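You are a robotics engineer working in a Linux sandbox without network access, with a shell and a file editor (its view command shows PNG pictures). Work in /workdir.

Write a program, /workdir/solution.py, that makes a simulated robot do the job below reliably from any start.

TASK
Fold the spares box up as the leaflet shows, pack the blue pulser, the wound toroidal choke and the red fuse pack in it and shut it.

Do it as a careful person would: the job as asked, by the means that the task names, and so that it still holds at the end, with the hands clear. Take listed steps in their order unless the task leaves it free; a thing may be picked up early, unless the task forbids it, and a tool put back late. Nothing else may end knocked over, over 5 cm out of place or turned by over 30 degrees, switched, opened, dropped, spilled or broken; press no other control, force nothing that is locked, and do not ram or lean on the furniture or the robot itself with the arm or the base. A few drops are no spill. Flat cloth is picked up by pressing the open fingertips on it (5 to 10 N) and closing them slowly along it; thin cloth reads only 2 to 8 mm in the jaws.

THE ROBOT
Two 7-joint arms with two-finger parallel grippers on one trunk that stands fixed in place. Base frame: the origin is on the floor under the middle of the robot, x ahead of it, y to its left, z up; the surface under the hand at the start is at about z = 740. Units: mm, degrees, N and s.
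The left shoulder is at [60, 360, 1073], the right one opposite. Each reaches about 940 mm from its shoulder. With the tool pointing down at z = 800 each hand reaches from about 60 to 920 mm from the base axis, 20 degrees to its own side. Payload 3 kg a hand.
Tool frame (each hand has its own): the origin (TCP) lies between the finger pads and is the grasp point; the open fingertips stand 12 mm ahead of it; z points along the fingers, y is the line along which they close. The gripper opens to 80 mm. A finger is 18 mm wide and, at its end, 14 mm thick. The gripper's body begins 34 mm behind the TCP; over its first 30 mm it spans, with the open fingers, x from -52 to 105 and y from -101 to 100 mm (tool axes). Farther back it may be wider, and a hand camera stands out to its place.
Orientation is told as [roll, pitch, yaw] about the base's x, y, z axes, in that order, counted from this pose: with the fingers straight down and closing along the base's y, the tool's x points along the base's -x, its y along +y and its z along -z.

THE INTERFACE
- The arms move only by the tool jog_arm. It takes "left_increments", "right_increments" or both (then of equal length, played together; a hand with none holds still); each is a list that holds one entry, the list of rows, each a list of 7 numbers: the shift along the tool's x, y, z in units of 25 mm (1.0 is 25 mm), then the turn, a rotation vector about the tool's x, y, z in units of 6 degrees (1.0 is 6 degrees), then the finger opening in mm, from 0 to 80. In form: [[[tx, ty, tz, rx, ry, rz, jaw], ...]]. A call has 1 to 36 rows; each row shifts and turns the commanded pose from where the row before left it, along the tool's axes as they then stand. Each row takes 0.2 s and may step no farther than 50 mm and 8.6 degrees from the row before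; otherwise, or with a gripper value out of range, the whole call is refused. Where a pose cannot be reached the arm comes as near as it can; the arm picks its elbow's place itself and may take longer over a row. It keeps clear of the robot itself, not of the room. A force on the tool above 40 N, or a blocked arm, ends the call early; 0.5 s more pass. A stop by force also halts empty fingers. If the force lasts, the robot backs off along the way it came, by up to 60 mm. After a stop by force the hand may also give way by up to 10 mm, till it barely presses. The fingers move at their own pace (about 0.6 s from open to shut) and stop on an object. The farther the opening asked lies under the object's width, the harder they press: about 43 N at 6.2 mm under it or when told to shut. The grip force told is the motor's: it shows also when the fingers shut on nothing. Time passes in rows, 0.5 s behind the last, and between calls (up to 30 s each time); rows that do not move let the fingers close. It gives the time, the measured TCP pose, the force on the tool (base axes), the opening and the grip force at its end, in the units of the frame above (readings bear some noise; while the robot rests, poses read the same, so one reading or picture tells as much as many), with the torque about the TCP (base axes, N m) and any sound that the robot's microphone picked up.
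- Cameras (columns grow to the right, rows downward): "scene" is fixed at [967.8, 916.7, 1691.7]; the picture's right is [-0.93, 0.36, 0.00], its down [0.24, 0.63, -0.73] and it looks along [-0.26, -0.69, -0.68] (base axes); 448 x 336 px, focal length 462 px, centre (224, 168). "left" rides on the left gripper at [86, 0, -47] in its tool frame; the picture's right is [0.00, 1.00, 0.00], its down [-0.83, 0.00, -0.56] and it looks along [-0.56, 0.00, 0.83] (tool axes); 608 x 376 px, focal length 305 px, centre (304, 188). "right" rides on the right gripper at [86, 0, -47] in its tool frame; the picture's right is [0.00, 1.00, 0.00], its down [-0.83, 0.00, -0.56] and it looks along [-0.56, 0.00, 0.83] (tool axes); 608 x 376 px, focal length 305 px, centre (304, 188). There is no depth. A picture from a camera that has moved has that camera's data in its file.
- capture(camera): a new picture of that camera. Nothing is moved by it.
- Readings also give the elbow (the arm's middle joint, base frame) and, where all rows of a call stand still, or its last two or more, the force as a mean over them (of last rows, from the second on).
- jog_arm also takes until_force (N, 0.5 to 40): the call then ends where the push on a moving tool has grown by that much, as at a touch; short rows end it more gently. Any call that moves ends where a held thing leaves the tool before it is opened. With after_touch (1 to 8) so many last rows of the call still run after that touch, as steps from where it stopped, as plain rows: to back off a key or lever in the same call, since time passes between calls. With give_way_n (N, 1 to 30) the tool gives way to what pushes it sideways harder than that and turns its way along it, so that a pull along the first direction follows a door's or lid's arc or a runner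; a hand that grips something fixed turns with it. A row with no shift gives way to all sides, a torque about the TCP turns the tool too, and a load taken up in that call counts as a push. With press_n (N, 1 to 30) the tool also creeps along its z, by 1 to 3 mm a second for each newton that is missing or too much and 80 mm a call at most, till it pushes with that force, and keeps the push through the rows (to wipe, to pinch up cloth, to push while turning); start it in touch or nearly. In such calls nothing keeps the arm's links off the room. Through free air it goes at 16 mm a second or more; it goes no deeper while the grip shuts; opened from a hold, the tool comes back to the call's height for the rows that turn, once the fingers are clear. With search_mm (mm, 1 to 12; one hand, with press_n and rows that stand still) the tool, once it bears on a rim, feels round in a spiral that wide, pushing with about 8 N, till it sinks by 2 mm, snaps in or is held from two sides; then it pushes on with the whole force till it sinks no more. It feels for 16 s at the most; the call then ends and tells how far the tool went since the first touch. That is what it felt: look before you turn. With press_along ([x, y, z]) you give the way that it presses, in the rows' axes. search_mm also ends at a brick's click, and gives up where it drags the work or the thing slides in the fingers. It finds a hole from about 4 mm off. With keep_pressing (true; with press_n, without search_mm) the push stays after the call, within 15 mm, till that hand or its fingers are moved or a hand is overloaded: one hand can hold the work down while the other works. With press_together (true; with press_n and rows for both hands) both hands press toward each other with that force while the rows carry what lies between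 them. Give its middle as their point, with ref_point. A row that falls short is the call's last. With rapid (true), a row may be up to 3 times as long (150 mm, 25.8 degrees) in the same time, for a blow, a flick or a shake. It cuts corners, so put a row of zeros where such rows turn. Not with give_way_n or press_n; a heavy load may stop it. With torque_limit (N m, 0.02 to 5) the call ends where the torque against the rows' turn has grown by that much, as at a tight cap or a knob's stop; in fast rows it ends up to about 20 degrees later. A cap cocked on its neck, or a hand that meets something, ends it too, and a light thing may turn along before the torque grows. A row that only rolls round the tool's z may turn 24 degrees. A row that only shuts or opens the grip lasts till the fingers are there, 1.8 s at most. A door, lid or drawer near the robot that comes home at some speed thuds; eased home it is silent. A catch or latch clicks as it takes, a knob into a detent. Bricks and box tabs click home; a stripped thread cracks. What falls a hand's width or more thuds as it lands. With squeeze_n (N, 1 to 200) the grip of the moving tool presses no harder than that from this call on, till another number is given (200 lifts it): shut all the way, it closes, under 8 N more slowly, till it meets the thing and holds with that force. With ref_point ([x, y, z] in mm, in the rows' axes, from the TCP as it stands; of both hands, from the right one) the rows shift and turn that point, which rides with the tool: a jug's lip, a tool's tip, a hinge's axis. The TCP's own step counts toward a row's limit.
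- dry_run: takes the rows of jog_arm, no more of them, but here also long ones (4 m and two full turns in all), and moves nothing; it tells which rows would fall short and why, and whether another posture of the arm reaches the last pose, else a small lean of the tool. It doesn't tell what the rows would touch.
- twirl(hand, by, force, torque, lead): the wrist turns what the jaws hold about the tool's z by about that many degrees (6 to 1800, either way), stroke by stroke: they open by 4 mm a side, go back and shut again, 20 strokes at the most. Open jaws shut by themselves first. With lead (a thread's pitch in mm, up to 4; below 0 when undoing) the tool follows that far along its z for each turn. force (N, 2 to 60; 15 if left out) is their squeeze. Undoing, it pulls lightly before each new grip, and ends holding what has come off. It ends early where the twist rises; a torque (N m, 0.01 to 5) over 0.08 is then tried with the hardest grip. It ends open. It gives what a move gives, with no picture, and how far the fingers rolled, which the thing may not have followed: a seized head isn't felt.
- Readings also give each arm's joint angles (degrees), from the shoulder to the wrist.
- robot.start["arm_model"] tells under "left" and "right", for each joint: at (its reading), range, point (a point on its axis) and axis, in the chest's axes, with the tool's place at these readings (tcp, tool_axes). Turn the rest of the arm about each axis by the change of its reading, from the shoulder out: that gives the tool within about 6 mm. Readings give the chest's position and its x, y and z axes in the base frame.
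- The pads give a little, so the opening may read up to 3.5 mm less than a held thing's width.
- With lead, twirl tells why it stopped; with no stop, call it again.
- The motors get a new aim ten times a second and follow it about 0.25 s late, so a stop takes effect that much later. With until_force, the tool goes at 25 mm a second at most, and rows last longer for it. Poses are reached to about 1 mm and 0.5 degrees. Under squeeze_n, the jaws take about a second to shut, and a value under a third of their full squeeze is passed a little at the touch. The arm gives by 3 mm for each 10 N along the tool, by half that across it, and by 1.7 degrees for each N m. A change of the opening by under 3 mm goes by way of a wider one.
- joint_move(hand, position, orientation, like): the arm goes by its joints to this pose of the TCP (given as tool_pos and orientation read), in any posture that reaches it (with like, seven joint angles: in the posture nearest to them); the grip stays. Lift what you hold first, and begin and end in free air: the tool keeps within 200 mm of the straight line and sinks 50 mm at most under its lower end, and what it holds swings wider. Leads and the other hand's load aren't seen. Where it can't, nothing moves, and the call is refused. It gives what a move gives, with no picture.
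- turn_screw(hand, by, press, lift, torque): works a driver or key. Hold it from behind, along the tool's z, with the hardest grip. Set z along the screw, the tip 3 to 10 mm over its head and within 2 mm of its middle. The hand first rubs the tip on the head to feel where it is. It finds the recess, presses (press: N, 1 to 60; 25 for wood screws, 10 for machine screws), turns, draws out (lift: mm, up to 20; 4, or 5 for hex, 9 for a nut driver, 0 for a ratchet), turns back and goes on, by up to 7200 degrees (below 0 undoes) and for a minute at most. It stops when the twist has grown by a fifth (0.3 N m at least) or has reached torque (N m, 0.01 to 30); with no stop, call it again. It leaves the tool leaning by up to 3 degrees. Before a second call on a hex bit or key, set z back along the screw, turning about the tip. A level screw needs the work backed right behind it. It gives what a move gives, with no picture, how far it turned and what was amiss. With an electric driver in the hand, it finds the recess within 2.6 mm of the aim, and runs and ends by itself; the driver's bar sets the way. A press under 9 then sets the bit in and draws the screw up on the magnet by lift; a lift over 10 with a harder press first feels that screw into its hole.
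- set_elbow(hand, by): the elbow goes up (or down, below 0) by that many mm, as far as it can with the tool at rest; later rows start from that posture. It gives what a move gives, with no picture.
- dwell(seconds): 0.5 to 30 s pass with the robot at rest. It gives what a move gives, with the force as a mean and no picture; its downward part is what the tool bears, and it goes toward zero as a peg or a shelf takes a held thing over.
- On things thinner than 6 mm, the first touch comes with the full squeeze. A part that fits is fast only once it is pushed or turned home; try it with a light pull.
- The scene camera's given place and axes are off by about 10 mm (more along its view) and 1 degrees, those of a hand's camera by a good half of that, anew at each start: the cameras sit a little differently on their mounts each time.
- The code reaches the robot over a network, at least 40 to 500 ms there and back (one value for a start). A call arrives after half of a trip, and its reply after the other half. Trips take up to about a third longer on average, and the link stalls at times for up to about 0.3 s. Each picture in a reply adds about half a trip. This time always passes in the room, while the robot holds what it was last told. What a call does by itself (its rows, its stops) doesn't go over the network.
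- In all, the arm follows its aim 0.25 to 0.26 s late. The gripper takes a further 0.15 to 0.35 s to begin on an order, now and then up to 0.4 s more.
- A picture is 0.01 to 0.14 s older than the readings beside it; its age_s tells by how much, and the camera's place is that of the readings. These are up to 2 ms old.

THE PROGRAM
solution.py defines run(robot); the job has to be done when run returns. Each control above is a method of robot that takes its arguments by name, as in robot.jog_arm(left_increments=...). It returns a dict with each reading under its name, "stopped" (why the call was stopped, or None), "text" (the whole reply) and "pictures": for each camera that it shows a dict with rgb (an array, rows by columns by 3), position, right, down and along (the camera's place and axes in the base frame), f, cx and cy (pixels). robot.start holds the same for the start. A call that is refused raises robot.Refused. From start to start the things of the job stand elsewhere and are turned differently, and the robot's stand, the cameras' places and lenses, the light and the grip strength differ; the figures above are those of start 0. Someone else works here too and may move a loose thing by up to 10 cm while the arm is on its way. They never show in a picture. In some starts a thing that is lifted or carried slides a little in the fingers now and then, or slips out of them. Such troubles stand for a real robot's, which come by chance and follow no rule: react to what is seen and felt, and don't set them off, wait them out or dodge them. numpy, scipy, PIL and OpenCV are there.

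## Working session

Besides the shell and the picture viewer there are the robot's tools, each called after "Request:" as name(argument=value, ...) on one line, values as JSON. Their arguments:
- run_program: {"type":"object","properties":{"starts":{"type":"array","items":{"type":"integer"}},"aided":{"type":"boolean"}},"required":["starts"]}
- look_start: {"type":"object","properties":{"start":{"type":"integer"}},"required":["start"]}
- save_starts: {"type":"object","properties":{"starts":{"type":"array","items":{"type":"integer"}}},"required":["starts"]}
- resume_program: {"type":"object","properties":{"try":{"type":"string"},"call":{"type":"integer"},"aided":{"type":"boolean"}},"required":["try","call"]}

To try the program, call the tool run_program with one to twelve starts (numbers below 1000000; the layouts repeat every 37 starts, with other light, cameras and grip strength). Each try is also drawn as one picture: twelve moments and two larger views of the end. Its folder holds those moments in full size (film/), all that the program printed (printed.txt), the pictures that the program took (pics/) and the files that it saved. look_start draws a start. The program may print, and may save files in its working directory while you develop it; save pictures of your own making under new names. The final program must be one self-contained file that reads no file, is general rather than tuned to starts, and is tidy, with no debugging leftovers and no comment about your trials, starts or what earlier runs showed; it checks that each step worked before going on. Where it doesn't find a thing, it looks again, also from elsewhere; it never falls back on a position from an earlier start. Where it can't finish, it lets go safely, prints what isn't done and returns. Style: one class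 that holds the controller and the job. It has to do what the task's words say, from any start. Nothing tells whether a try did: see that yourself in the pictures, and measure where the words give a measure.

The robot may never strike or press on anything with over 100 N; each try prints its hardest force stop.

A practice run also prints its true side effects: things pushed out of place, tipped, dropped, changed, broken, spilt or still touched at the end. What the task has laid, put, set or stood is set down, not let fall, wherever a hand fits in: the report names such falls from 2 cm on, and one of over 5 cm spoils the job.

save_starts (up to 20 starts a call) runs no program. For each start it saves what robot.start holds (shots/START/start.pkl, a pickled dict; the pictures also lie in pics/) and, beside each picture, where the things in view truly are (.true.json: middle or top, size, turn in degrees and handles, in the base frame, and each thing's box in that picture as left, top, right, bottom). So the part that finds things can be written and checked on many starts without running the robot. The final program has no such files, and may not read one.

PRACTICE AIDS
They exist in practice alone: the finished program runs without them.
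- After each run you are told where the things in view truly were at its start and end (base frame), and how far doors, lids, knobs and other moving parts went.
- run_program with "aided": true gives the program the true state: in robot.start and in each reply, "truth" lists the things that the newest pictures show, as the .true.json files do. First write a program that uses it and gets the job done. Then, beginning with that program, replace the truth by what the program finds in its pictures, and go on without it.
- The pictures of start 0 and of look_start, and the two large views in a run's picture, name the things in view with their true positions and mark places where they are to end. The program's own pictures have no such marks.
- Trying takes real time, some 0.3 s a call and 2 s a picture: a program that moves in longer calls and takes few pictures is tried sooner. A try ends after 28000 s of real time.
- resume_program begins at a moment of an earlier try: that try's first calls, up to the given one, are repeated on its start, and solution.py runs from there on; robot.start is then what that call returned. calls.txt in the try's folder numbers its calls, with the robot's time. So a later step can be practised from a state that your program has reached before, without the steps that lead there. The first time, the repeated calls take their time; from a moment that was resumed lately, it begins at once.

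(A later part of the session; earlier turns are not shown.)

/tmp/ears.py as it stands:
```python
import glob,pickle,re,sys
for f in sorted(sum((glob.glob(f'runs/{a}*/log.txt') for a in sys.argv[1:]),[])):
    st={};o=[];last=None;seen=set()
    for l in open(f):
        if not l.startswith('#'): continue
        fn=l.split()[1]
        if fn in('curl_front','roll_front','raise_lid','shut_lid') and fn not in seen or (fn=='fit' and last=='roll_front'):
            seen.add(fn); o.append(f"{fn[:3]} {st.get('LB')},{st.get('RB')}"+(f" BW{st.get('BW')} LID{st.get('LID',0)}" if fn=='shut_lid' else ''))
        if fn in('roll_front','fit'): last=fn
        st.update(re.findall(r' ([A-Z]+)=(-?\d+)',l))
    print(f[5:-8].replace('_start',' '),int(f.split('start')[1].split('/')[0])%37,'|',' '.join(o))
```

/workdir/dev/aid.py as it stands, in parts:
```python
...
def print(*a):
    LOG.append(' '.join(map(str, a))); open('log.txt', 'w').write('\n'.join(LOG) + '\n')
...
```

```bash
cd /workdir && dev/S 126 | grep -v 'part //' | cut -c1-170; python3 /tmp/ears.py 126; cat runs/126*/log.txt | grep joint_move | python3 -c "
import sys,re,numpy as np
L=sys.stdin.readlines(); Q=np.array([[float(x) for x in re.findall(r'-?\d+\.',l)][:7] for l in L if l[0]=='#']); print(len(L),len(Q),((abs(Q[:,2])>25)|(abs(Q[:,4])>35)).sum())"
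```

```text
== 126_start277
  #48 fold_panel t112 A[-57.9 1.9 24.2] F[0 0 6] w30 | box=[3 3]-0t0 LS=140 LF=-16 LB=-16 // stopped in row 28 (left hand): the arm was blocked (hand on something outside
  left q[-19. 32. 28. 139. 10. -3. -55.] e[291. 397. 1301.] right q[38. 72. 6. 49. -0. 59. -91.] e[310. -152. 1089.]
  folding the first side: a hand was stopped
  #53 fit // q0.68 err[-4.2 6.1 -1.4] LS84/76
  #115 roll_front t275 B[0.8 -67.7 6.9] F[1 0 1] w9 | box=[-3 9]-0t1 WT=71 IW=109 // stopped in row 2 (right hand): the held thing left the tool
  end LS88 RS90 RF90 RB89 LF90 LB89 WT84 IW95 FW90 FL88 LW98 RW99 LID93 BW90
== 126_start281
  #9 slide_blank t32 A[-48.8 233.9 3.3] F[0 0 0] w60 B[44.9 -14.2 5.6] F[0 -1 4] w60 | box=[0 8]-0t0 // stopped in row 12 (right hand):
  #24 skim_table t63 A[-147.3 0.9 0.3] F[0 -1 1] w30 | // stopped in row 1 (left hand): th
  #130 roll_front t325 B[5. -64.2 8.5] F[-1 -2 7] w20 | box=[-3 6]0t0 LS=89 WT=54 IW=111 // stopped in row 11 (right hand):
  #134 roll_front t333 B[7.7 -68.4 7.1] F[0 -3 8] w24 | box=[1 1]0t0 WT=69 IW=93 BW=0 // stopped in row 10 (right hand):
  #135 roll_front t335 B[8.2 -66.9 6.8] F[1 -3 9] w24 A[-20.1 115.2 79.1] F[0 -1 0] w61 | box=[1 2]-1t0 FW=88 WT=72 IW=90 // stopped in row 6 (right hand): t
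  #136 roll_front t337 B[8. -65.8 6.6] F[2 -1 9] w25 A[-19.4 115.6 79.7] F[0 1 1] w61 | box=[2 3]-1t0 WT=75 IW=86 // stopped in row 6 (right hand): t
  locking the inner wall: a hand was stopped
  #154 roll_front t379 B[8.8 -71.2 9.5] F[0 -1 -1] w32 | box=[-1 -4]-0t10 FW=88 WT=19 IW=124 // stopped in row 3 (right hand): t
  #175 roll_front t425 B[7.8 -68.4 40.5] F[-1 -2 0] w44 | box=[-1 3]-0t1 LB=97 RB=97 FW=70 WT=5 IW=112 // stopped in row 21 (right hand):
  #176 roll_front t428 B[8.5 -62.6 31.6] F[-1 -1 0] w41 A[2.1 76.6 45.4] F[0 0 5] w61 | box=[0 5]-0t0 RB=99 FW=73 WT=3 IW=118 // stopped in row 9 (right hand): t
  #182 roll_front t441 B[8.4 -75.3 9.3] F[-1 0 0] w29 | box=[-1 -6]-0t9 FW=89 WT=27 IW=124 BW=-2 LID=-2 // stopped in row 3 (right hand): t
  #188 roll_front t454 B[7.3 -65.2 7.9] F[-1 1 4] w11 | box=[0 12]-0t6 FW=90 WT=64 IW=116 BW=0 // stopped in row 2 (right hand): the held thing left the tool
  #192 roll_front t462 B[8.7 -69.1 4.8] F[0 -1 4] w9 A[-19.7 115.1 79.6] F[0 1 0] w61 | box=[1 7]-0t0 WT=89 // stopped in row 5 (right hand): t
  #193 roll_front t464 B[8.7 -68.2 4.9] F[1 -1 3] w9 A[-19.7 116.2 79.8] F[0 0 1] w61 | box=[1 8]-0t0 // stopped in row 7 (right hand): t
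  locking the inner wall: a hand was stopped
  packing the blue pulser: the grasp missed
  end LS89 RS90 RF89 RB90 LF89 LB89 WT83 IW96 FW90 BW87 LID92 FL87 LW99 RW99
== 126_start282
  end LS89 RS90 RF90 RB90 LF90 LB90 WT84 IW96 FW90 FL88 LW99 RW99 LID92 BW90
== 126_start283
  #268 fit // q0.79 err[2. 1.5 0. ] FL76/88
  end LS89 RS90 RF90 RB90 LF90 LB89 WT84 IW95 FW90 FL88 LW99 RW99 LID92 BW90
== 126_start285
  #114 roll_front t280 B[18.8 -69. 5. ] F[-1 -1 0] w10 | box=[-3 7]1t0 // stopped in row 2 (right hand): the held thing left the tool
  end LS88 RS89 RF90 RB90 LF90 LB90 WT82 IW97 FW90 FL87 LW99 RW99 LID92 BW87
== 126_start287
  end LS89 RS90 RF90 RB90 LF90 LB90 WT84 IW95 FW90 FL88 LW99 RW99 BW90 LID92
== 126_start288
  #206 fit // q0.57 err[0.3 -0.6 0.6]
  #222 fit // q0.82 err[-0.8 1.2 0.3] FW80/90
  #263 fit // q0.83 err[-0.3 1.1 0.5] FW81/90
  #306 fit // q0.77 err[-0.7 1.2 -0.4] FL71/87
  end LS88 RS90 RF90 RB89 LF90 LB90 WT82 IW98 FW90 FL87 LW99 RW99 LID93 BW88
== 126_start289
  #186 fit // q0.65 err[0.2 0. 0.2]
  #249 pick t556 B[120.6 30.4 49.6] F[0 0 3] w66 | box=[0 1]0t0 // stopped in row 2 (right hand): t
  packing the blue pulser: a hand was stopped
  #266 pick t577 B[122.9 31.5 6.1] F[0 1 0] w75 | // stopped in row 4 (right hand): the force on the tool changed by as much as was asked
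  packing the blue pulser: the fingers came down on something
  #282 pick t595 B[122.3 34.5 49.4] F[1 -2 4] w66 | box=[-1 0]0t0 // stopped in row 2 (right hand): t
  packing the blue pulser: a hand was stopped
  #344 pick t669 B[123.7 31.9 6.1] F[1 -1 2] w80 | // stopped in row 4 (right hand): the force on the tool changed by as much as was asked
  packing the blue pulser: the fingers came down on something
  #358 pick t686 B[124.4 30. 6.2] F[0 0 0] w80 | // stopped in row 4 (right hand): the force on the tool changed by as much as was asked
  packing the blue pulser: the fingers came down on something
  #373 pick t702 B[124. 26.2 49.3] F[1 -1 4] w80 | RS=92 // stopped in row 2 (right hand): t
  packing the blue pulser: a hand was stopped
  Stopped, since packing the blue pulser did not work. Not done: packing the parts, shutting the box.
  end LS88 RS92 RF90 RB88 LF90 LB89 WT86 IW93 FW90 FL67 LW99 RW98 BW28 LID0
== 126_start290
  #118 roll_front t334 B[3.9 -77.2 7.9] F[0 -1 1] w10 | box=[1 -1]-0t0 WT=62 IW=118 // stopped in row 3 (right hand): t
  #282 fit // q0.79 err[-0.8 0.5 -0.3] FL78/86
  end LS89 RS90 RF90 RB89 LF90 LB90 WT84 IW95 FW90 FL86 LW99 RW99 LID93 BW87
== 126_start291
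  #253 fit // q0.80 err[-0.1 -1.2 0.2] FL82/66
  #287 fit // q0.80 err[0.9 0.7 0.4] RW114/99
  #308 fit // q0.76 err[-0.4 0. -0.5] RW115/98
  end LS89 RS90 RF90 RB88 LF90 LB89 WT86 IW94 FW90 FL87 LW99 RW99 LID92 BW87
== 126_start292
  #121 roll_front t339 B[9. -70.9 7.8] F[1 0 2] w9 | box=[-1 5]0t0 WT=61 IW=118 // stopped in row 8 (right hand): t
  end LS90 RS90 RF90 RB89 LF90 LB90 WT84 IW95 FW90 FL88 LW99 RW99 LID92 BW87
== 126_start293
  #234 fit // q0.80 err[-1.2 -0.7 0.3] slope258/268
  #308 fit // q0.77 err[-0.2 -3.5 -0.4] LID59/50 FL95/-3
  #314 shut_lid t665 A[-18.9 3.2 129.3] F[2 2 5] w40 | box=[4 -29]1t0 LW=102 // stopped in row 5 (left hand): th
  #315 shut_lid t667 A[-21.9 -1. 119.4] F[0 1 1] w40 B[27. -127. 66.8] F[-1 0 0] w0 | box=[4 -31]1t0 BW=75 LW=100 RW=101 // stopped in row 7 (left hand): th
  #316 shut_lid t669 A[-21.4 -8.4 112. ] F[0 0 2] w40 B[25.5 -125.4 67.4] F[1 1 0] w0 | LB=90 BW=78 LW=98 // stopped in row 6 (left hand): th
  shutting the lid: a hand was stopped
  #322 fit // q0.65 err[20.3 30.2 3.1] BW80/61 FL12/-3
  #326 fit // q0.74 err[-1.7 -1.1 0.3] FL101/-3
  #332 shut_lid t714 A[-21.9 12.1 129.5] F[-1 1 3] w40 | box=[5 -22]2t0 // stopped in row 4 (left hand): th
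  #351 fit // q0.78 err[-2.3 -2.1 0.3] LW106/96 FL104/-67
  Stopped, since shutting the lid did not work. Not done: shutting the box.
  end LS91 RS91 RF90 RB89 LF90 LB90 WT85 IW94 FW90 FL-66 LW96 RW97 LID56 BW51
126 277 18 | cur 88,89 rol 86,86 fit 89,89 rai 89,89 shu 89,89 BW13 LID9
126 281 22 | cur 89,88 rol 87,86 fit 89,88 fit 89,88 fit 89,88 rai 89,88 shu 89,88 BW30 LID0
126 282 23 | cur 88,89 rol 86,87 fit 87,88 rai 87,88 shu 87,90 BW29 LID0
126 283 24 | cur 89,89 rol 86,86 fit 89,88 rai 89,88 shu 89,90 BW30 LID0
126 285 26 | cur 88,90 rol 86,86 fit 88,90 rai 88,90 shu 88,90 BW30 LID0
126 287 28 | cur 89,89 rol 89,89 fit 90,90 rai 90,90 shu 90,90 BW29 LID0
126 288 29 | cur 90,87 rol 88,85 fit 90,87 rai 90,87 shu 90,87 BW28 LID0
126 289 30 | cur 89,88 rol 86,84 fit 89,88 rai 89,88
126 290 31 | cur 88,89 rol 85,84 fit 88,89 rai 88,89 shu 88,89 BW29 LID0
126 291 32 | cur 89,88 rol 89,88 fit 89,88 rai 89,88 shu 89,88 BW19 LID9
126 292 33 | cur 88,89 rol 85,86 fit 88,89 rai 88,89 shu 88,89 BW29 LID0
126 293 34 | cur 90,89 rol 88,87 fit 90,89 rai 90,89 shu 90,89 BW29 LID0
119 118 52
```

```bash
cd /workdir && ls && wc -l src/*.py && cat src/a_head.py src/b_motion.py
```

```text
__pycache__
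dev
pics
runs
shots
solution.py
src
start0
  219 src/a_head.py
  260 src/b_motion.py
  317 src/c_vision.py
  575 src/d_job.py
    4 src/e_run.py
 1375 total
"""Folds the spares box up, packs the three parts into it and shuts it.

The job is planned in the box frame: its origin lies on the table under the middle of the box's
floor, y points to the lid and z up. The "lid hand" works from the +y and -x sides and the "tray
hand" from the -y and +x sides; x is mirrored where that keeps the arms from crossing.

A hand's pose is [x, y, z, az, lx, ly, jaw]: the point between the fingertips, the azimuth of its
camera, the lean of its wrist toward x and y, and the opening. Units are mm, degrees and N.
"""
import contextlib
import itertools
import re

import cv2
import numpy as np
from scipy.optimize import differential_evolution
from scipy.spatial.transform import Rotation

HANDS = ('left', 'right')
CAMERAS = (*HANDS, 'scene')
BACKDROP, INNER_FACE, OUTER_FACE = range(3)
FINGER_ROW = 284  # the fingers fill a hand's picture from here down
GOOD_FIT, POOR_FIT = .66, .55  # shares of the box's edges that the pictures bear out
CAMERA_SPREAD = (5, 5, 5, .7, .7, .7, 2.5)
POSE = ('x', 'y', 'z', 'az', 'lx', 'ly', 'jaw')
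CALL_ROWS = 36
TABLE = 740.0
SHOULDER = {'left': np.array([60., 360, 1073]), 'right': np.array([60., -360, 1073])}
MID_ROLL = -45.0  # the middle of the last joint's range
MID_AZIMUTH = {'left': 97., 'right': 263.}  # a camera's azimuth at that roll, with the hand over the box
UPPER_ARM, FOREARM = 327.0, 393.0
ELBOW_CRANKS = (14.3, 12.5)  # angles by which the elbow lies off the axes of the upper arm and the forearm
ARM_CRAMPED, ARM_SPAN = 275.0, 708.0  # from shoulder to wrist, nearly folded and nearly stretched
HIGH_Z = 260.0  # fingertips at this height keep the gripper above the leaflet
PARKING = {'left': ((430, 340, 1040), (440, 430, 1040)), 'right': ((470, -170, 1030), (530, -260, 1250))}
HOVER = 76.0  # height over a grasp from which the last look is taken
FINGER = 9.0  # half a finger's width
FINGER_END = 14.0  # a fingertip's thickness
SKIM = 0.9  # height at which a fingertip meets the edge of flat card

# The blank's creases, and the widths of the panels beyond them.
SIDE_X, SIDE_WIDTH = 81.5, 48.3
WING_X, WING_WIDTH = 77.0, 39.5
FLAP_Y, FLAP_WIDTH = 275.2, 39.8
EAR_Y, WALL_Y, TOP_Y, INNER_Y = 75.7, 79.1, 127.2, 133.8
CARD = 3.0

# Each panel's parent, outward azimuth and outline from its crease on. Only the half at +x is given.
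HALF_BLANK = {
    'floor': (None, 90, [(SIDE_X, -WALL_Y), (SIDE_X, WALL_Y)]),
    'front wall': ('floor', -90, [(83, -WALL_Y), (83, -TOP_Y)]),
    'wall top': ('front wall', -90, [(78.5, -TOP_Y), (78.5, -INNER_Y)]),
    'inner wall': ('wall top', -90, [(78.5, -INNER_Y), (75.5, -180)]),
    'back wall': ('floor', 90, [(SIDE_X, WALL_Y), (SIDE_X, TOP_Y)]),
    'lid': ('back wall', 90, [(WING_X, TOP_Y), (WING_X, FLAP_Y)]),
    'flap': ('lid', 90, [(72, FLAP_Y), (61, 315)]),
    '{} side': ('floor', 0, [(SIDE_X, -EAR_Y), (129.8, -EAR_Y), (129.8, EAR_Y), (SIDE_X, EAR_Y)]),
    '{} front ear': ('{} side', -90, [(84.7, -EAR_Y), (84.7, -135), (118, -135), (127.8, -116), (127.8, -EAR_Y)]),
    '{} back ear': ('{} side', 90, [(84.7, EAR_Y), (84.7, 131), (118, 131), (127.8, 112), (127.8, EAR_Y)]),
    '{} wing': ('lid', 0, [(WING_X, 132), (92, 137), (105, 152), (116.5, 174), (116.5, 254), (WING_X, 270)]),
}

FRONT, BACK = ('front wall', 'wall top', 'inner wall'), ('back wall', 'lid', 'flap')

# The angles at which a panel may come to rest.
RANGES = {'floor': (0, 0), 'side': (0, 115), 'front ear': (-45, 115), 'back ear': (-45, 115),
          'front wall': (0, 93), 'wall top': (0, 95), 'inner wall': (0, 125),
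          'back wall': (0, 92), 'lid': (-5, 120), 'wing': (0, 125), 'flap': (0, 110)}

# Size of each part, and its place in the box with the camera's azimuth there.
PULSER, CHOKE, FUSES = 'blue pulser', 'wound toroidal choke', 'red fuse pack'
PARTS = {PULSER: (46, 55, 21), CHOKE: (42, 42, 20), FUSES: (52, 30, 20)}
PLACES = {PULSER: (20, -25, -90), CHOKE: (26, 41, -90), FUSES: (-39, 12, 180)}

# The ways in which a part can lie, as rotation vectors.
FLAT = (0, 0, 0)
ON_A_SIDE = [(90, 0, 0), (0, 90, 0)]
TIPPED = {PULSER: ON_A_SIDE, CHOKE: [(104, 0, 0), (-104, 0, 0), (180, 0, 0)], FUSES: ON_A_SIDE}

# The leaflet's printed face, from the middle of its foot; it leans back toward +y.
LEAFLET = np.array([(-210, 0, 0), (210, 0, 0), (210, 134, 265), (-210, 134, 265)], float)

# The gripper's body, its camera and the wrist: spans in the tool's x and y and in height over the fingertips.
HAND_BOXES = [((-27, 27), (-100, 100), (46, 115)),
              ((-52, 105), (-25, 25), (52, 100)),
              ((-52, 52), (-52, 52), (115, 280))]


def vec(*values):
    return np.array(values, float)


def unit(v):
    return v / np.linalg.norm(v)


def cos(degrees):
    return np.cos(np.radians(degrees))


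def sin(degrees):
    return np.sin(np.radians(degrees))


def heading(degrees):
    return vec(cos(degrees), sin(degrees))


def azimuth(v):
    return np.degrees(np.arctan2(v[1], v[0]))


def corner_angle(a, b, opposite):
    return np.degrees(np.arccos(np.clip((a ** 2 + b ** 2 - opposite ** 2) / (2 * a * b), -1, 1)))


def wrap(angle, middle=0.0):
    return (angle - middle + 180) % 360 - 180 + middle


def ramp(value, nought, one):
    return np.clip((value - nought) / (one - nought), 0, 1)


def sample(image, pixels):
    return cv2.remap(image.astype(np.float32, copy=False), pixels.astype(np.float32), None, cv2.INTER_LINEAR,
                     borderMode=cv2.BORDER_REPLICATE)


def rotation(rotvec):
    return cv2.Rodrigues(np.radians(np.asarray(rotvec, float)))[0]


def along_outline(corners, spacing):
    """Points along a closed outline, and the outline's direction at each."""
    points, directions = [], []
    for start, end in zip(corners, np.roll(corners, -1, 0)):
        count = int(np.linalg.norm(end - start) / spacing) + 1
        points += [start + (end - start) * (i + .5) / count for i in range(count)]
        directions += [unit(end - start)] * count
    return np.array(points), np.array(directions)


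def rectangle(centre, yaw, size, z):
    corners = np.array([(-1, -1, 0), (1, -1, 0), (1, 1, 0), (-1, 1, 0)]) * size / 2
    return corners @ rotation((0, 0, yaw)).T + (*centre[:2], z)


def whole_blank():
    """Each panel's parent, a point on its crease, the crease's direction and the outline in the card's middle plane."""
    panels = {}
    for name, (parent, az, half) in HALF_BLANK.items():
        for word, side in (('left', -1), ('right', 1)):
            corners = half if '{}' in name else half + [(-x, y) for x, y in half[::-1]]
            outline = np.array([(side * x, y, CARD / 2) for x, y in corners])
            crease = vec(sin(az), -side * cos(az), 0)
            panels[name.format(word)] = parent and parent.format(word), outline[0], crease, outline
    return panels


def edge_samples(outline):
    """Pairs of close points along the edges of both faces."""
    points, directions = along_outline(outline, 7)
    pairs = np.stack([points, points + directions], 1)
    return np.concatenate([pairs + (0, 0, side * CARD / 2) for side in (-1, 1)])


PANELS = whole_blank()
ANGLE_LIMITS = np.array([RANGES[re.sub('left |right ', '', name)] for name in PANELS], float)
EDGE_SAMPLES = {name: edge_samples(panel[3]) for name, panel in PANELS.items()}
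CHOKE_RING = np.array([(*radius * heading(az), z) for radius, z in ((16, -2), (18, 2), (16, 6), (12, 8))
                       for az in range(0, 360, 20)])


def lowest(cost, bounds, guess, effort):
    guess = np.clip(guess, bounds[:, 0] + 1e-6, bounds[:, 1] - 1e-6)
    return differential_evolution(cost, bounds, x0=guess, popsize=7, maxiter=effort, tol=0, polish=False, seed=0).x


def prepared(camera, picture):
    """A picture, cut off above the fingers, with the colour maps that the fits use."""
    rgb = picture['rgb'][:FINGER_ROW if camera in HANDS else None]
    red, green, blue = np.moveaxis(np.log(cv2.GaussianBlur(rgb.astype(np.float32), (0, 0), .9) + 6), 2, 0)
    warmth, tint = red - blue, green - (red + blue) / 2
    greyish = (abs(warmth) < .3) & (abs(tint) < .1)
    if greyish.any():
        warmth, tint = warmth - np.percentile(warmth[greyish], 25), tint - np.median(tint[greyish])
    brown = ramp(warmth, .25, .42) * ramp(tint, -.08, -.02) * ramp(tint, .28, .2)
    colours = {PULSER: warmth < -.4, CHOKE: tint > .11 + abs(warmth - .1) / 14, FUSES: (tint < -.2) & (warmth > .35)}
    step = 9 if camera in HANDS else 5
    grid = np.mgrid[4:rgb.shape[1]:step, 4:rgb.shape[0]:step].reshape(2, -1).T
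    return dict(picture, camera=camera, position=vec(*picture['position']),
                axes=np.column_stack([picture[key] for key in ('right', 'down', 'along')]),
                light=green, warmth=warmth, grid=grid, brown=cv2.blur(brown, (5, 5))[grid[:, 1], grid[:, 0]],
                black=(green < np.median(green) - 1.1) & (abs(warmth) < .35), colours=colours)


def coloured_points(part, tilt, eye):
    """Points whose hull is what an eye sees of a part's colour, both from the part's middle.

    The pulser's ends are black. So is the choke's base, which counts when it may hide the ring.
    """
    signs, half = np.array(list(itertools.product((-1, 1), repeat=3))), vec(*PARTS[part]) / 2
    if part == CHOKE:
        return CHOKE_RING if tilt == FLAT else np.r_[CHOKE_RING, signs * (21, 21, 2.5) - (0, 0, 7.5)]
    if part == PULSER:
        return signs[(signs * eye > (half[0] + np.linalg.norm(eye) / 9, np.inf, 0)).any(1)] * (half - (0, 1.5, 0))
    return signs * half


def shifted(pose, shift):
    return vec(*pose[:3] + shift, *pose[3:])


def to(x=None, y=None, z=None, **more):
    """A waypoint in the box frame; what it leaves out stays as it is. n is its least number of rows."""
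    return {key: value for key, value in dict(x=x, y=y, z=z, **more).items() if value is not None}


class BoxPacker:
    def __init__(self, robot):
        self.robot = robot
        self.reading = robot.start
        self.aim = {hand: self.measured(hand) for hand in HANDS}
        self.origin, self.yaw, self.mirror = vec(0, 0, TABLE), 0.0, 1
        self.lid_hand, self.tray_hand = HANDS
        self.first_origin = self.origin
        self.angle = dict.fromkeys(PANELS, 0.0)
        self.free_z = HIGH_Z
        self.parts, self.leaflet = {}, None
        self.carrier, self.tried_grasps = None, []
        self.camera_fix = {camera: np.zeros(7) for camera in CAMERAS}  # shift, turn, per cent of focal length

    # ------------------------------------------------------------------ frames

    @property
    def box_axes(self):
        return rotation((0, 0, self.yaw)) * (self.mirror, 1, 1)

    @staticmethod
    def tool_axes(pose):
        return rotation((-pose[5], pose[4], 0)) @ rotation((0, 0, pose[3])) * (1, -1, -1)

    @staticmethod
    def other(hand):
        return HANDS[1 - HANDS.index(hand)]

    def measured(self, hand):
        axes = Rotation.from_euler('xyz', self.reading[hand + '_orientation'], degrees=True).as_matrix()
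        axes = axes * (-1, 1, -1)
        up = -axes[:, 2]
        lean = heading(azimuth(up)) * np.degrees(np.arctan2(np.hypot(*up[:2]), up[2]))
        camera = azimuth(rotation((lean[1], -lean[0], 0)) @ axes[:, 0])
        return vec(*(self.reading[hand + '_tool_pos'] - 12 * up), wrap(camera, MID_AZIMUTH[hand]), *lean,
                   np.clip(self.reading[hand + '_width'], 0, 80))

    def in_box(self, pose):
        axes = self.box_axes.T
        return vec(*axes @ (pose[:3] - self.origin), azimuth(axes[:2, :2] @ heading(pose[3])),
                   *axes[:2, :2] @ pose[4:6], pose[6])

    def in_base(self, hand, pose):
        axes = self.box_axes
        camera = wrap(azimuth(axes[:2, :2] @ heading(pose[3])), MID_AZIMUTH[hand])
        return vec(*(axes @ pose[:3] + self.origin), camera, *axes[:2, :2] @ pose[4:6], pose[6])

    def over_floor(self, point):
        return (abs(self.box_axes.T @ (point - self.origin)) < WALL_Y).all()

    def resolve(self, hand, waypoint, before=None):
        """The pose in the base frame that a waypoint stands for."""
        local = self.in_box(self.aim[hand] if before is None else before)
        return self.in_base(hand, vec(*(waypoint.get(key, value) for key, value in zip(POSE, local))))

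    def waypoint(self, pose):
        return dict(zip(POSE, self.in_box(pose)))

    def place(self, hand):
        return self.in_box(self.measured(hand))

    def force(self, hand):
        return self.box_axes.T @ self.reading[hand + '_force']

    def wrist(self, hand, pose):
        axes = self.tool_axes(pose)
        top = pose[:3] - 222 * axes[:, 2]
        return top + 88 * unit(axes[:, :2] @ axes[:, :2].T @ (SHOULDER[hand] - top))

    def stretch(self, hand, pose):
        return np.linalg.norm(self.wrist(hand, pose) - SHOULDER[hand])

    def posture(self, hand, pose):
        """About what the joints read at a pose when the elbow points straight up."""
        reach = self.wrist(hand, pose) - SHOULDER[hand]
        span, az, side = min(np.linalg.norm(reach), ARM_SPAN + 4), azimuth(reach), np.sign(SHOULDER[hand][1])
        lift = np.degrees(np.arccos(unit(reach)[2])) - corner_angle(UPPER_ARM, span, FOREARM) - ELBOW_CRANKS[0]
        bend = 180 + sum(ELBOW_CRANKS) - corner_angle(UPPER_ARM, FOREARM, span)
        tilt = 180 - lift - bend + pose[4:6] @ heading(az)
        return vec(-side * az, lift, 0, bend, 0, tilt, side * (pose[3] - 180 - az))

    def within_reach(self, hand, waypoint):
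        """The waypoint, drawn in if far from the shoulder, or lowered if so close that the elbow would stick out."""
        pose = self.resolve(hand, waypoint)
        inward = (SHOULDER[hand] - pose[:3])[:2]
        over_leaflet = np.interp(abs(inward[1]), (55, 120), (HIGH_Z, 135))
        pose[2] = min(pose[2], TABLE + max(over_leaflet, np.linalg.norm(inward) - 190))
        while self.stretch(hand, pose) > ARM_SPAN:
            pose[:2] += 4 * unit(inward)
        return dict(waypoint, **to(*self.in_box(pose)[:3]))

    def lid_is_far(self):
        return self.box_axes[:2, 1] @ self.origin[:2] > 0

    def share_work(self):
        """The lid goes to the hand on the side that it points to."""
        leftward = heading(azimuth(self.origin) + 83)
        self.lid_hand, self.tray_hand = HANDS if heading(self.yaw + 90) @ leftward > 0 else HANDS[::-1]
        self.mirror = -1 if (heading(self.yaw) @ leftward > 0) == (self.lid_hand == 'left') else 1

    # ------------------------------------------------------------------ motion

    def interpolate(self, hand, waypoints, before=None):
        pose, poses = self.aim[hand] if before is None else before, []
        for waypoint in waypoints:
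            goal = self.resolve(hand, waypoint, pose)
            step = goal - pose
            rows = np.ceil(max(np.linalg.norm(step[:3]) / 40, np.linalg.norm(step[3:6]) / 7.5, waypoint.get('n', 1)))
            poses += [vec(*(pose + step * i / rows)[:6], goal[6]) for i in range(1, int(rows) + 1)]
            pose = goal
        return poses

    def increments(self, pose, poses):
        rows = []
        for goal in poses:
            old, new = self.tool_axes(pose), self.tool_axes(goal)
            shift = goal[:3] - pose[:3] - 12 * (new[:, 2] - old[:, 2])
            turn = Rotation.from_matrix(old.T @ new).as_rotvec(degrees=True)
            rows.append(vec(*old.T @ shift / 25, *turn / 6, goal[6]).tolist())
            pose = goal
        return [rows]

    def jog(self, tracks, **options):
        rows = {hand + '_increments': self.increments(self.aim[hand], poses) for hand, poses in tracks.items()}
        self.reading = self.robot.jog_arm(**rows, **options)
        self.aim.update({hand: poses[-1].copy() for hand, poses in tracks.items()})
        text = self.reading['text']
        if self.reading['stopped'] or 'out of reach' in text:
            for hand in HANDS:
                self.aim[hand][:6] = self.measured(hand)[:6]
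        return text

    def move(self, paths, resumes=2, **options):
        """Leads the hands through their waypoints together, going on after a passing jolt. Returns what was told."""
        tracks = {hand: self.interpolate(hand, waypoints) for hand, waypoints in paths.items()}
        told = ''
        while any(tracks.values()):
            rows = max(map(len, tracks.values()))
            tracks = {hand: poses + poses[-1:] * (rows - len(poses)) for hand, poses in tracks.items()}
            before = {hand: self.aim[hand].copy() for hand in HANDS}
            call = {hand: poses[:CALL_ROWS] for hand, poses in tracks.items()}
            text = self.jog(call, **options)
            told += text
            stop = self.reading['stopped'] or ''
            short = [hand for hand, poses in call.items() if np.linalg.norm((poses[-1] - self.aim[hand])[:3]) > 6]
            if not stop and not short:
                tracks = {hand: poses[CALL_ROWS:] for hand, poses in tracks.items()}
                continue
            wound_up = re.search('(left|right) hand out of reach.*joint [13][, 0-9]* at its end', text)
            if resumes and re.search('the other arm|arm on something outside', text):
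                for hand in HANDS:
                    self.raise_elbow(hand, -30, 400 if 'the other arm' in text else 40)
            elif resumes and not stop and wound_up:
                self.reading = self.robot.set_elbow(hand=wound_up.group(1), by=-50)
                if self.aim[wound_up.group(1)][2] > TABLE + 75:
                    self.untwist(wound_up.group(1))
            elif not resumes or not stop or 'blocked' in stop:
                raise InterruptedError('a hand was stopped' if stop else 'a hand could not reach its place')
            resumes, options = resumes - 1, {}
            row = re.search(r'row (\d+)', stop or text)
            done = max(0, (int(row.group(1)) if row else min(rows, CALL_ROWS)) - 2)
            for hand in HANDS:
                rest = ([before[hand]] + tracks[hand])[done:] if hand in tracks else [before[hand]]
                tracks[hand] = [self.aim[hand] + (rest[0] - self.aim[hand]) * i / 4 for i in (1, 2, 3)] + rest
        return told

    def go(self, hand, *waypoints, **options):
        return self.move({hand: waypoints}, **options)

    def travel(self, hand, *waypoints):
        """Moves a hand through free air. Near the shoulder the elbow swings out, so it is put back every few rows."""
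        poses = self.interpolate(hand, waypoints)
        while poses:
            rows = 3 if min(self.stretch(hand, pose) for pose in poses[:12]) < 480 else 12
            self.go(hand, *map(self.waypoint, poses[:rows]), resumes=0)
            poses = poses[rows:]
            if self.aim[hand][2] > TABLE + 125:
                self.untwist(hand)

    def raise_elbow(self, hand, least, most):
        """Raises an elbow that has swung outward by less or more than that."""
        outward = unit(np.cross((0, 0, SHOULDER[hand][1]), self.wrist(hand, self.aim[hand]) - SHOULDER[hand]))
        if not least < (self.reading[hand + '_elbow'] - SHOULDER[hand]) @ outward < most:
            self.reading = self.robot.set_elbow(hand=hand, by=100)

    def untwist(self, hand):
        """Turns back an arm that has rolled about itself, lest its elbow swing wide or a joint come to its end."""
        _, _, upper_roll, _, fore_roll, _, _ = self.reading[hand + '_joint angles']
        if abs(upper_roll) > 25 or abs(fore_roll) > 35:
            like = self.posture(hand, self.aim[hand])
            here = dict(position=self.reading[hand + '_tool_pos'], orientation=self.reading[hand + '_orientation'])
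            with contextlib.suppress(self.robot.Refused):
                self.reading = self.robot.joint_move(hand=hand, like=like.tolist(), **here)

    def upward(self, hand):
        return to(z=max(self.within_reach(hand, to(z=self.free_z))['z'], self.aim[hand][2] - TABLE), n=3)

    def rise(self):
        try:
            self.move({hand: [self.upward(hand)] for hand in HANDS})
        except InterruptedError:
            back = {hand: shifted(pose, 25 * unit(SHOULDER[hand] - pose[:3])) for hand, pose in self.aim.items()}
            self.move({hand: [to(*self.in_box(back[hand])[:3], n=3), self.upward(hand)] for hand in HANDS})

    def station(self, places, height=None):
        """Brings both hands above new places. Where one has to turn, they first make room for each other."""
        for hand in HANDS:
            self.untwist(hand)
        places = {hand: self.within_reach(hand, dict(place, z=height or self.free_z)) for hand, place in places.items()}
        goals = {hand: self.resolve(hand, places[hand]) for hand in HANDS}
        paths = {hand: [self.upward(hand)] for hand in HANDS}
        steps = [goals[hand] - self.aim[hand] for hand in HANDS]
        if any(abs(step[3]) > 20 or step[2] < -50 for step in steps):
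            rows = int(max(max(abs(step[3]) / 7, np.linalg.norm(step[:3]) / 35) for step in steps)) + 1
            for poses, n in ((self.aim, 4), (goals, rows)):
                local = {hand: self.in_box(poses[hand]) for hand in HANDS}
                apart = unit(vec(-1, 1))
                lack = max(0, 250 - (local[self.lid_hand] - local[self.tray_hand])[:2] @ apart)
                for hand, share in ((self.lid_hand, .5), (self.tray_hand, -.5)):
                    x, y = local[hand][:2] + apart * lack * share
                    z = max(self.free_z, places[hand]['z'], self.upward(hand)['z'])
                    paths[hand].append(self.within_reach(hand, to(x, y, z, az=local[hand][3], lx=0, ly=0, n=n)))
        self.move({hand: paths[hand] + [dict(places[hand], n=4)] for hand in HANDS})
        for hand in HANDS:
            self.untwist(hand)
            self.aim[hand][:6] += .4 * (self.measured(hand) - self.aim[hand])[:6]
        return places

    def hold_and_reach(self, worker, start, hold, height=CARD, press=20):
        """The worker goes down to its start while the other hand pins the card to the table."""
        holder = self.other(worker)
        self.station({worker: start, holder: hold})
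        self.move({worker: [dict(start, z=70)], holder: [dict(hold, z=70)]})
        for hand in HANDS:
            self.untwist(hand)
        touch = height + FINGER * sin(np.hypot(hold['lx'], hold['ly']))
        self.move({worker: [dict(start, z=start['z'] + 9, n=2), to(z=start['z'] + 3, n=3), to(z=start['z'], n=4)],
                   holder: [dict(hold, z=touch + 8, n=2), to(z=touch + 1, n=3), to(z=touch - press / 2.3, n=4)]})
        if self.force(holder)[2] < .8 * press:
            self.bear_on(holder, lambda depth: to(z=touch - depth), vec(0, 0, 1), press / 2.3 + 2.5, press - 1)

    def skim_table(self, hand, dip):
        """Brings the fingertips' lowest corner, dip under their middle, to just above the table top."""
        for _ in range(4):
            z = self.place(hand)[2] - dip
            if z < 1.4 and self.force(hand)[2] < 3:
                return
            self.aim[hand][2] += z - SKIM if z >= 1.4 else -.7
            self.go(hand, to(z=SKIM + dip, n=max(1, int(z * 1.5))))

    def bear_on(self, hand, waypoint_at, away, depth, push):
        """Pushes deeper until the card pushes back along `away`; returns the depth that it took."""
        lack = 0
        for _ in range(3):
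            depth += min(2.5, lack / 1.5)
            self.go(hand, dict(waypoint_at(depth), n=4), to(n=2), resumes=4)
            lack = push - self.force(hand) @ away
            if lack < 2.5:
                break
        return depth
```

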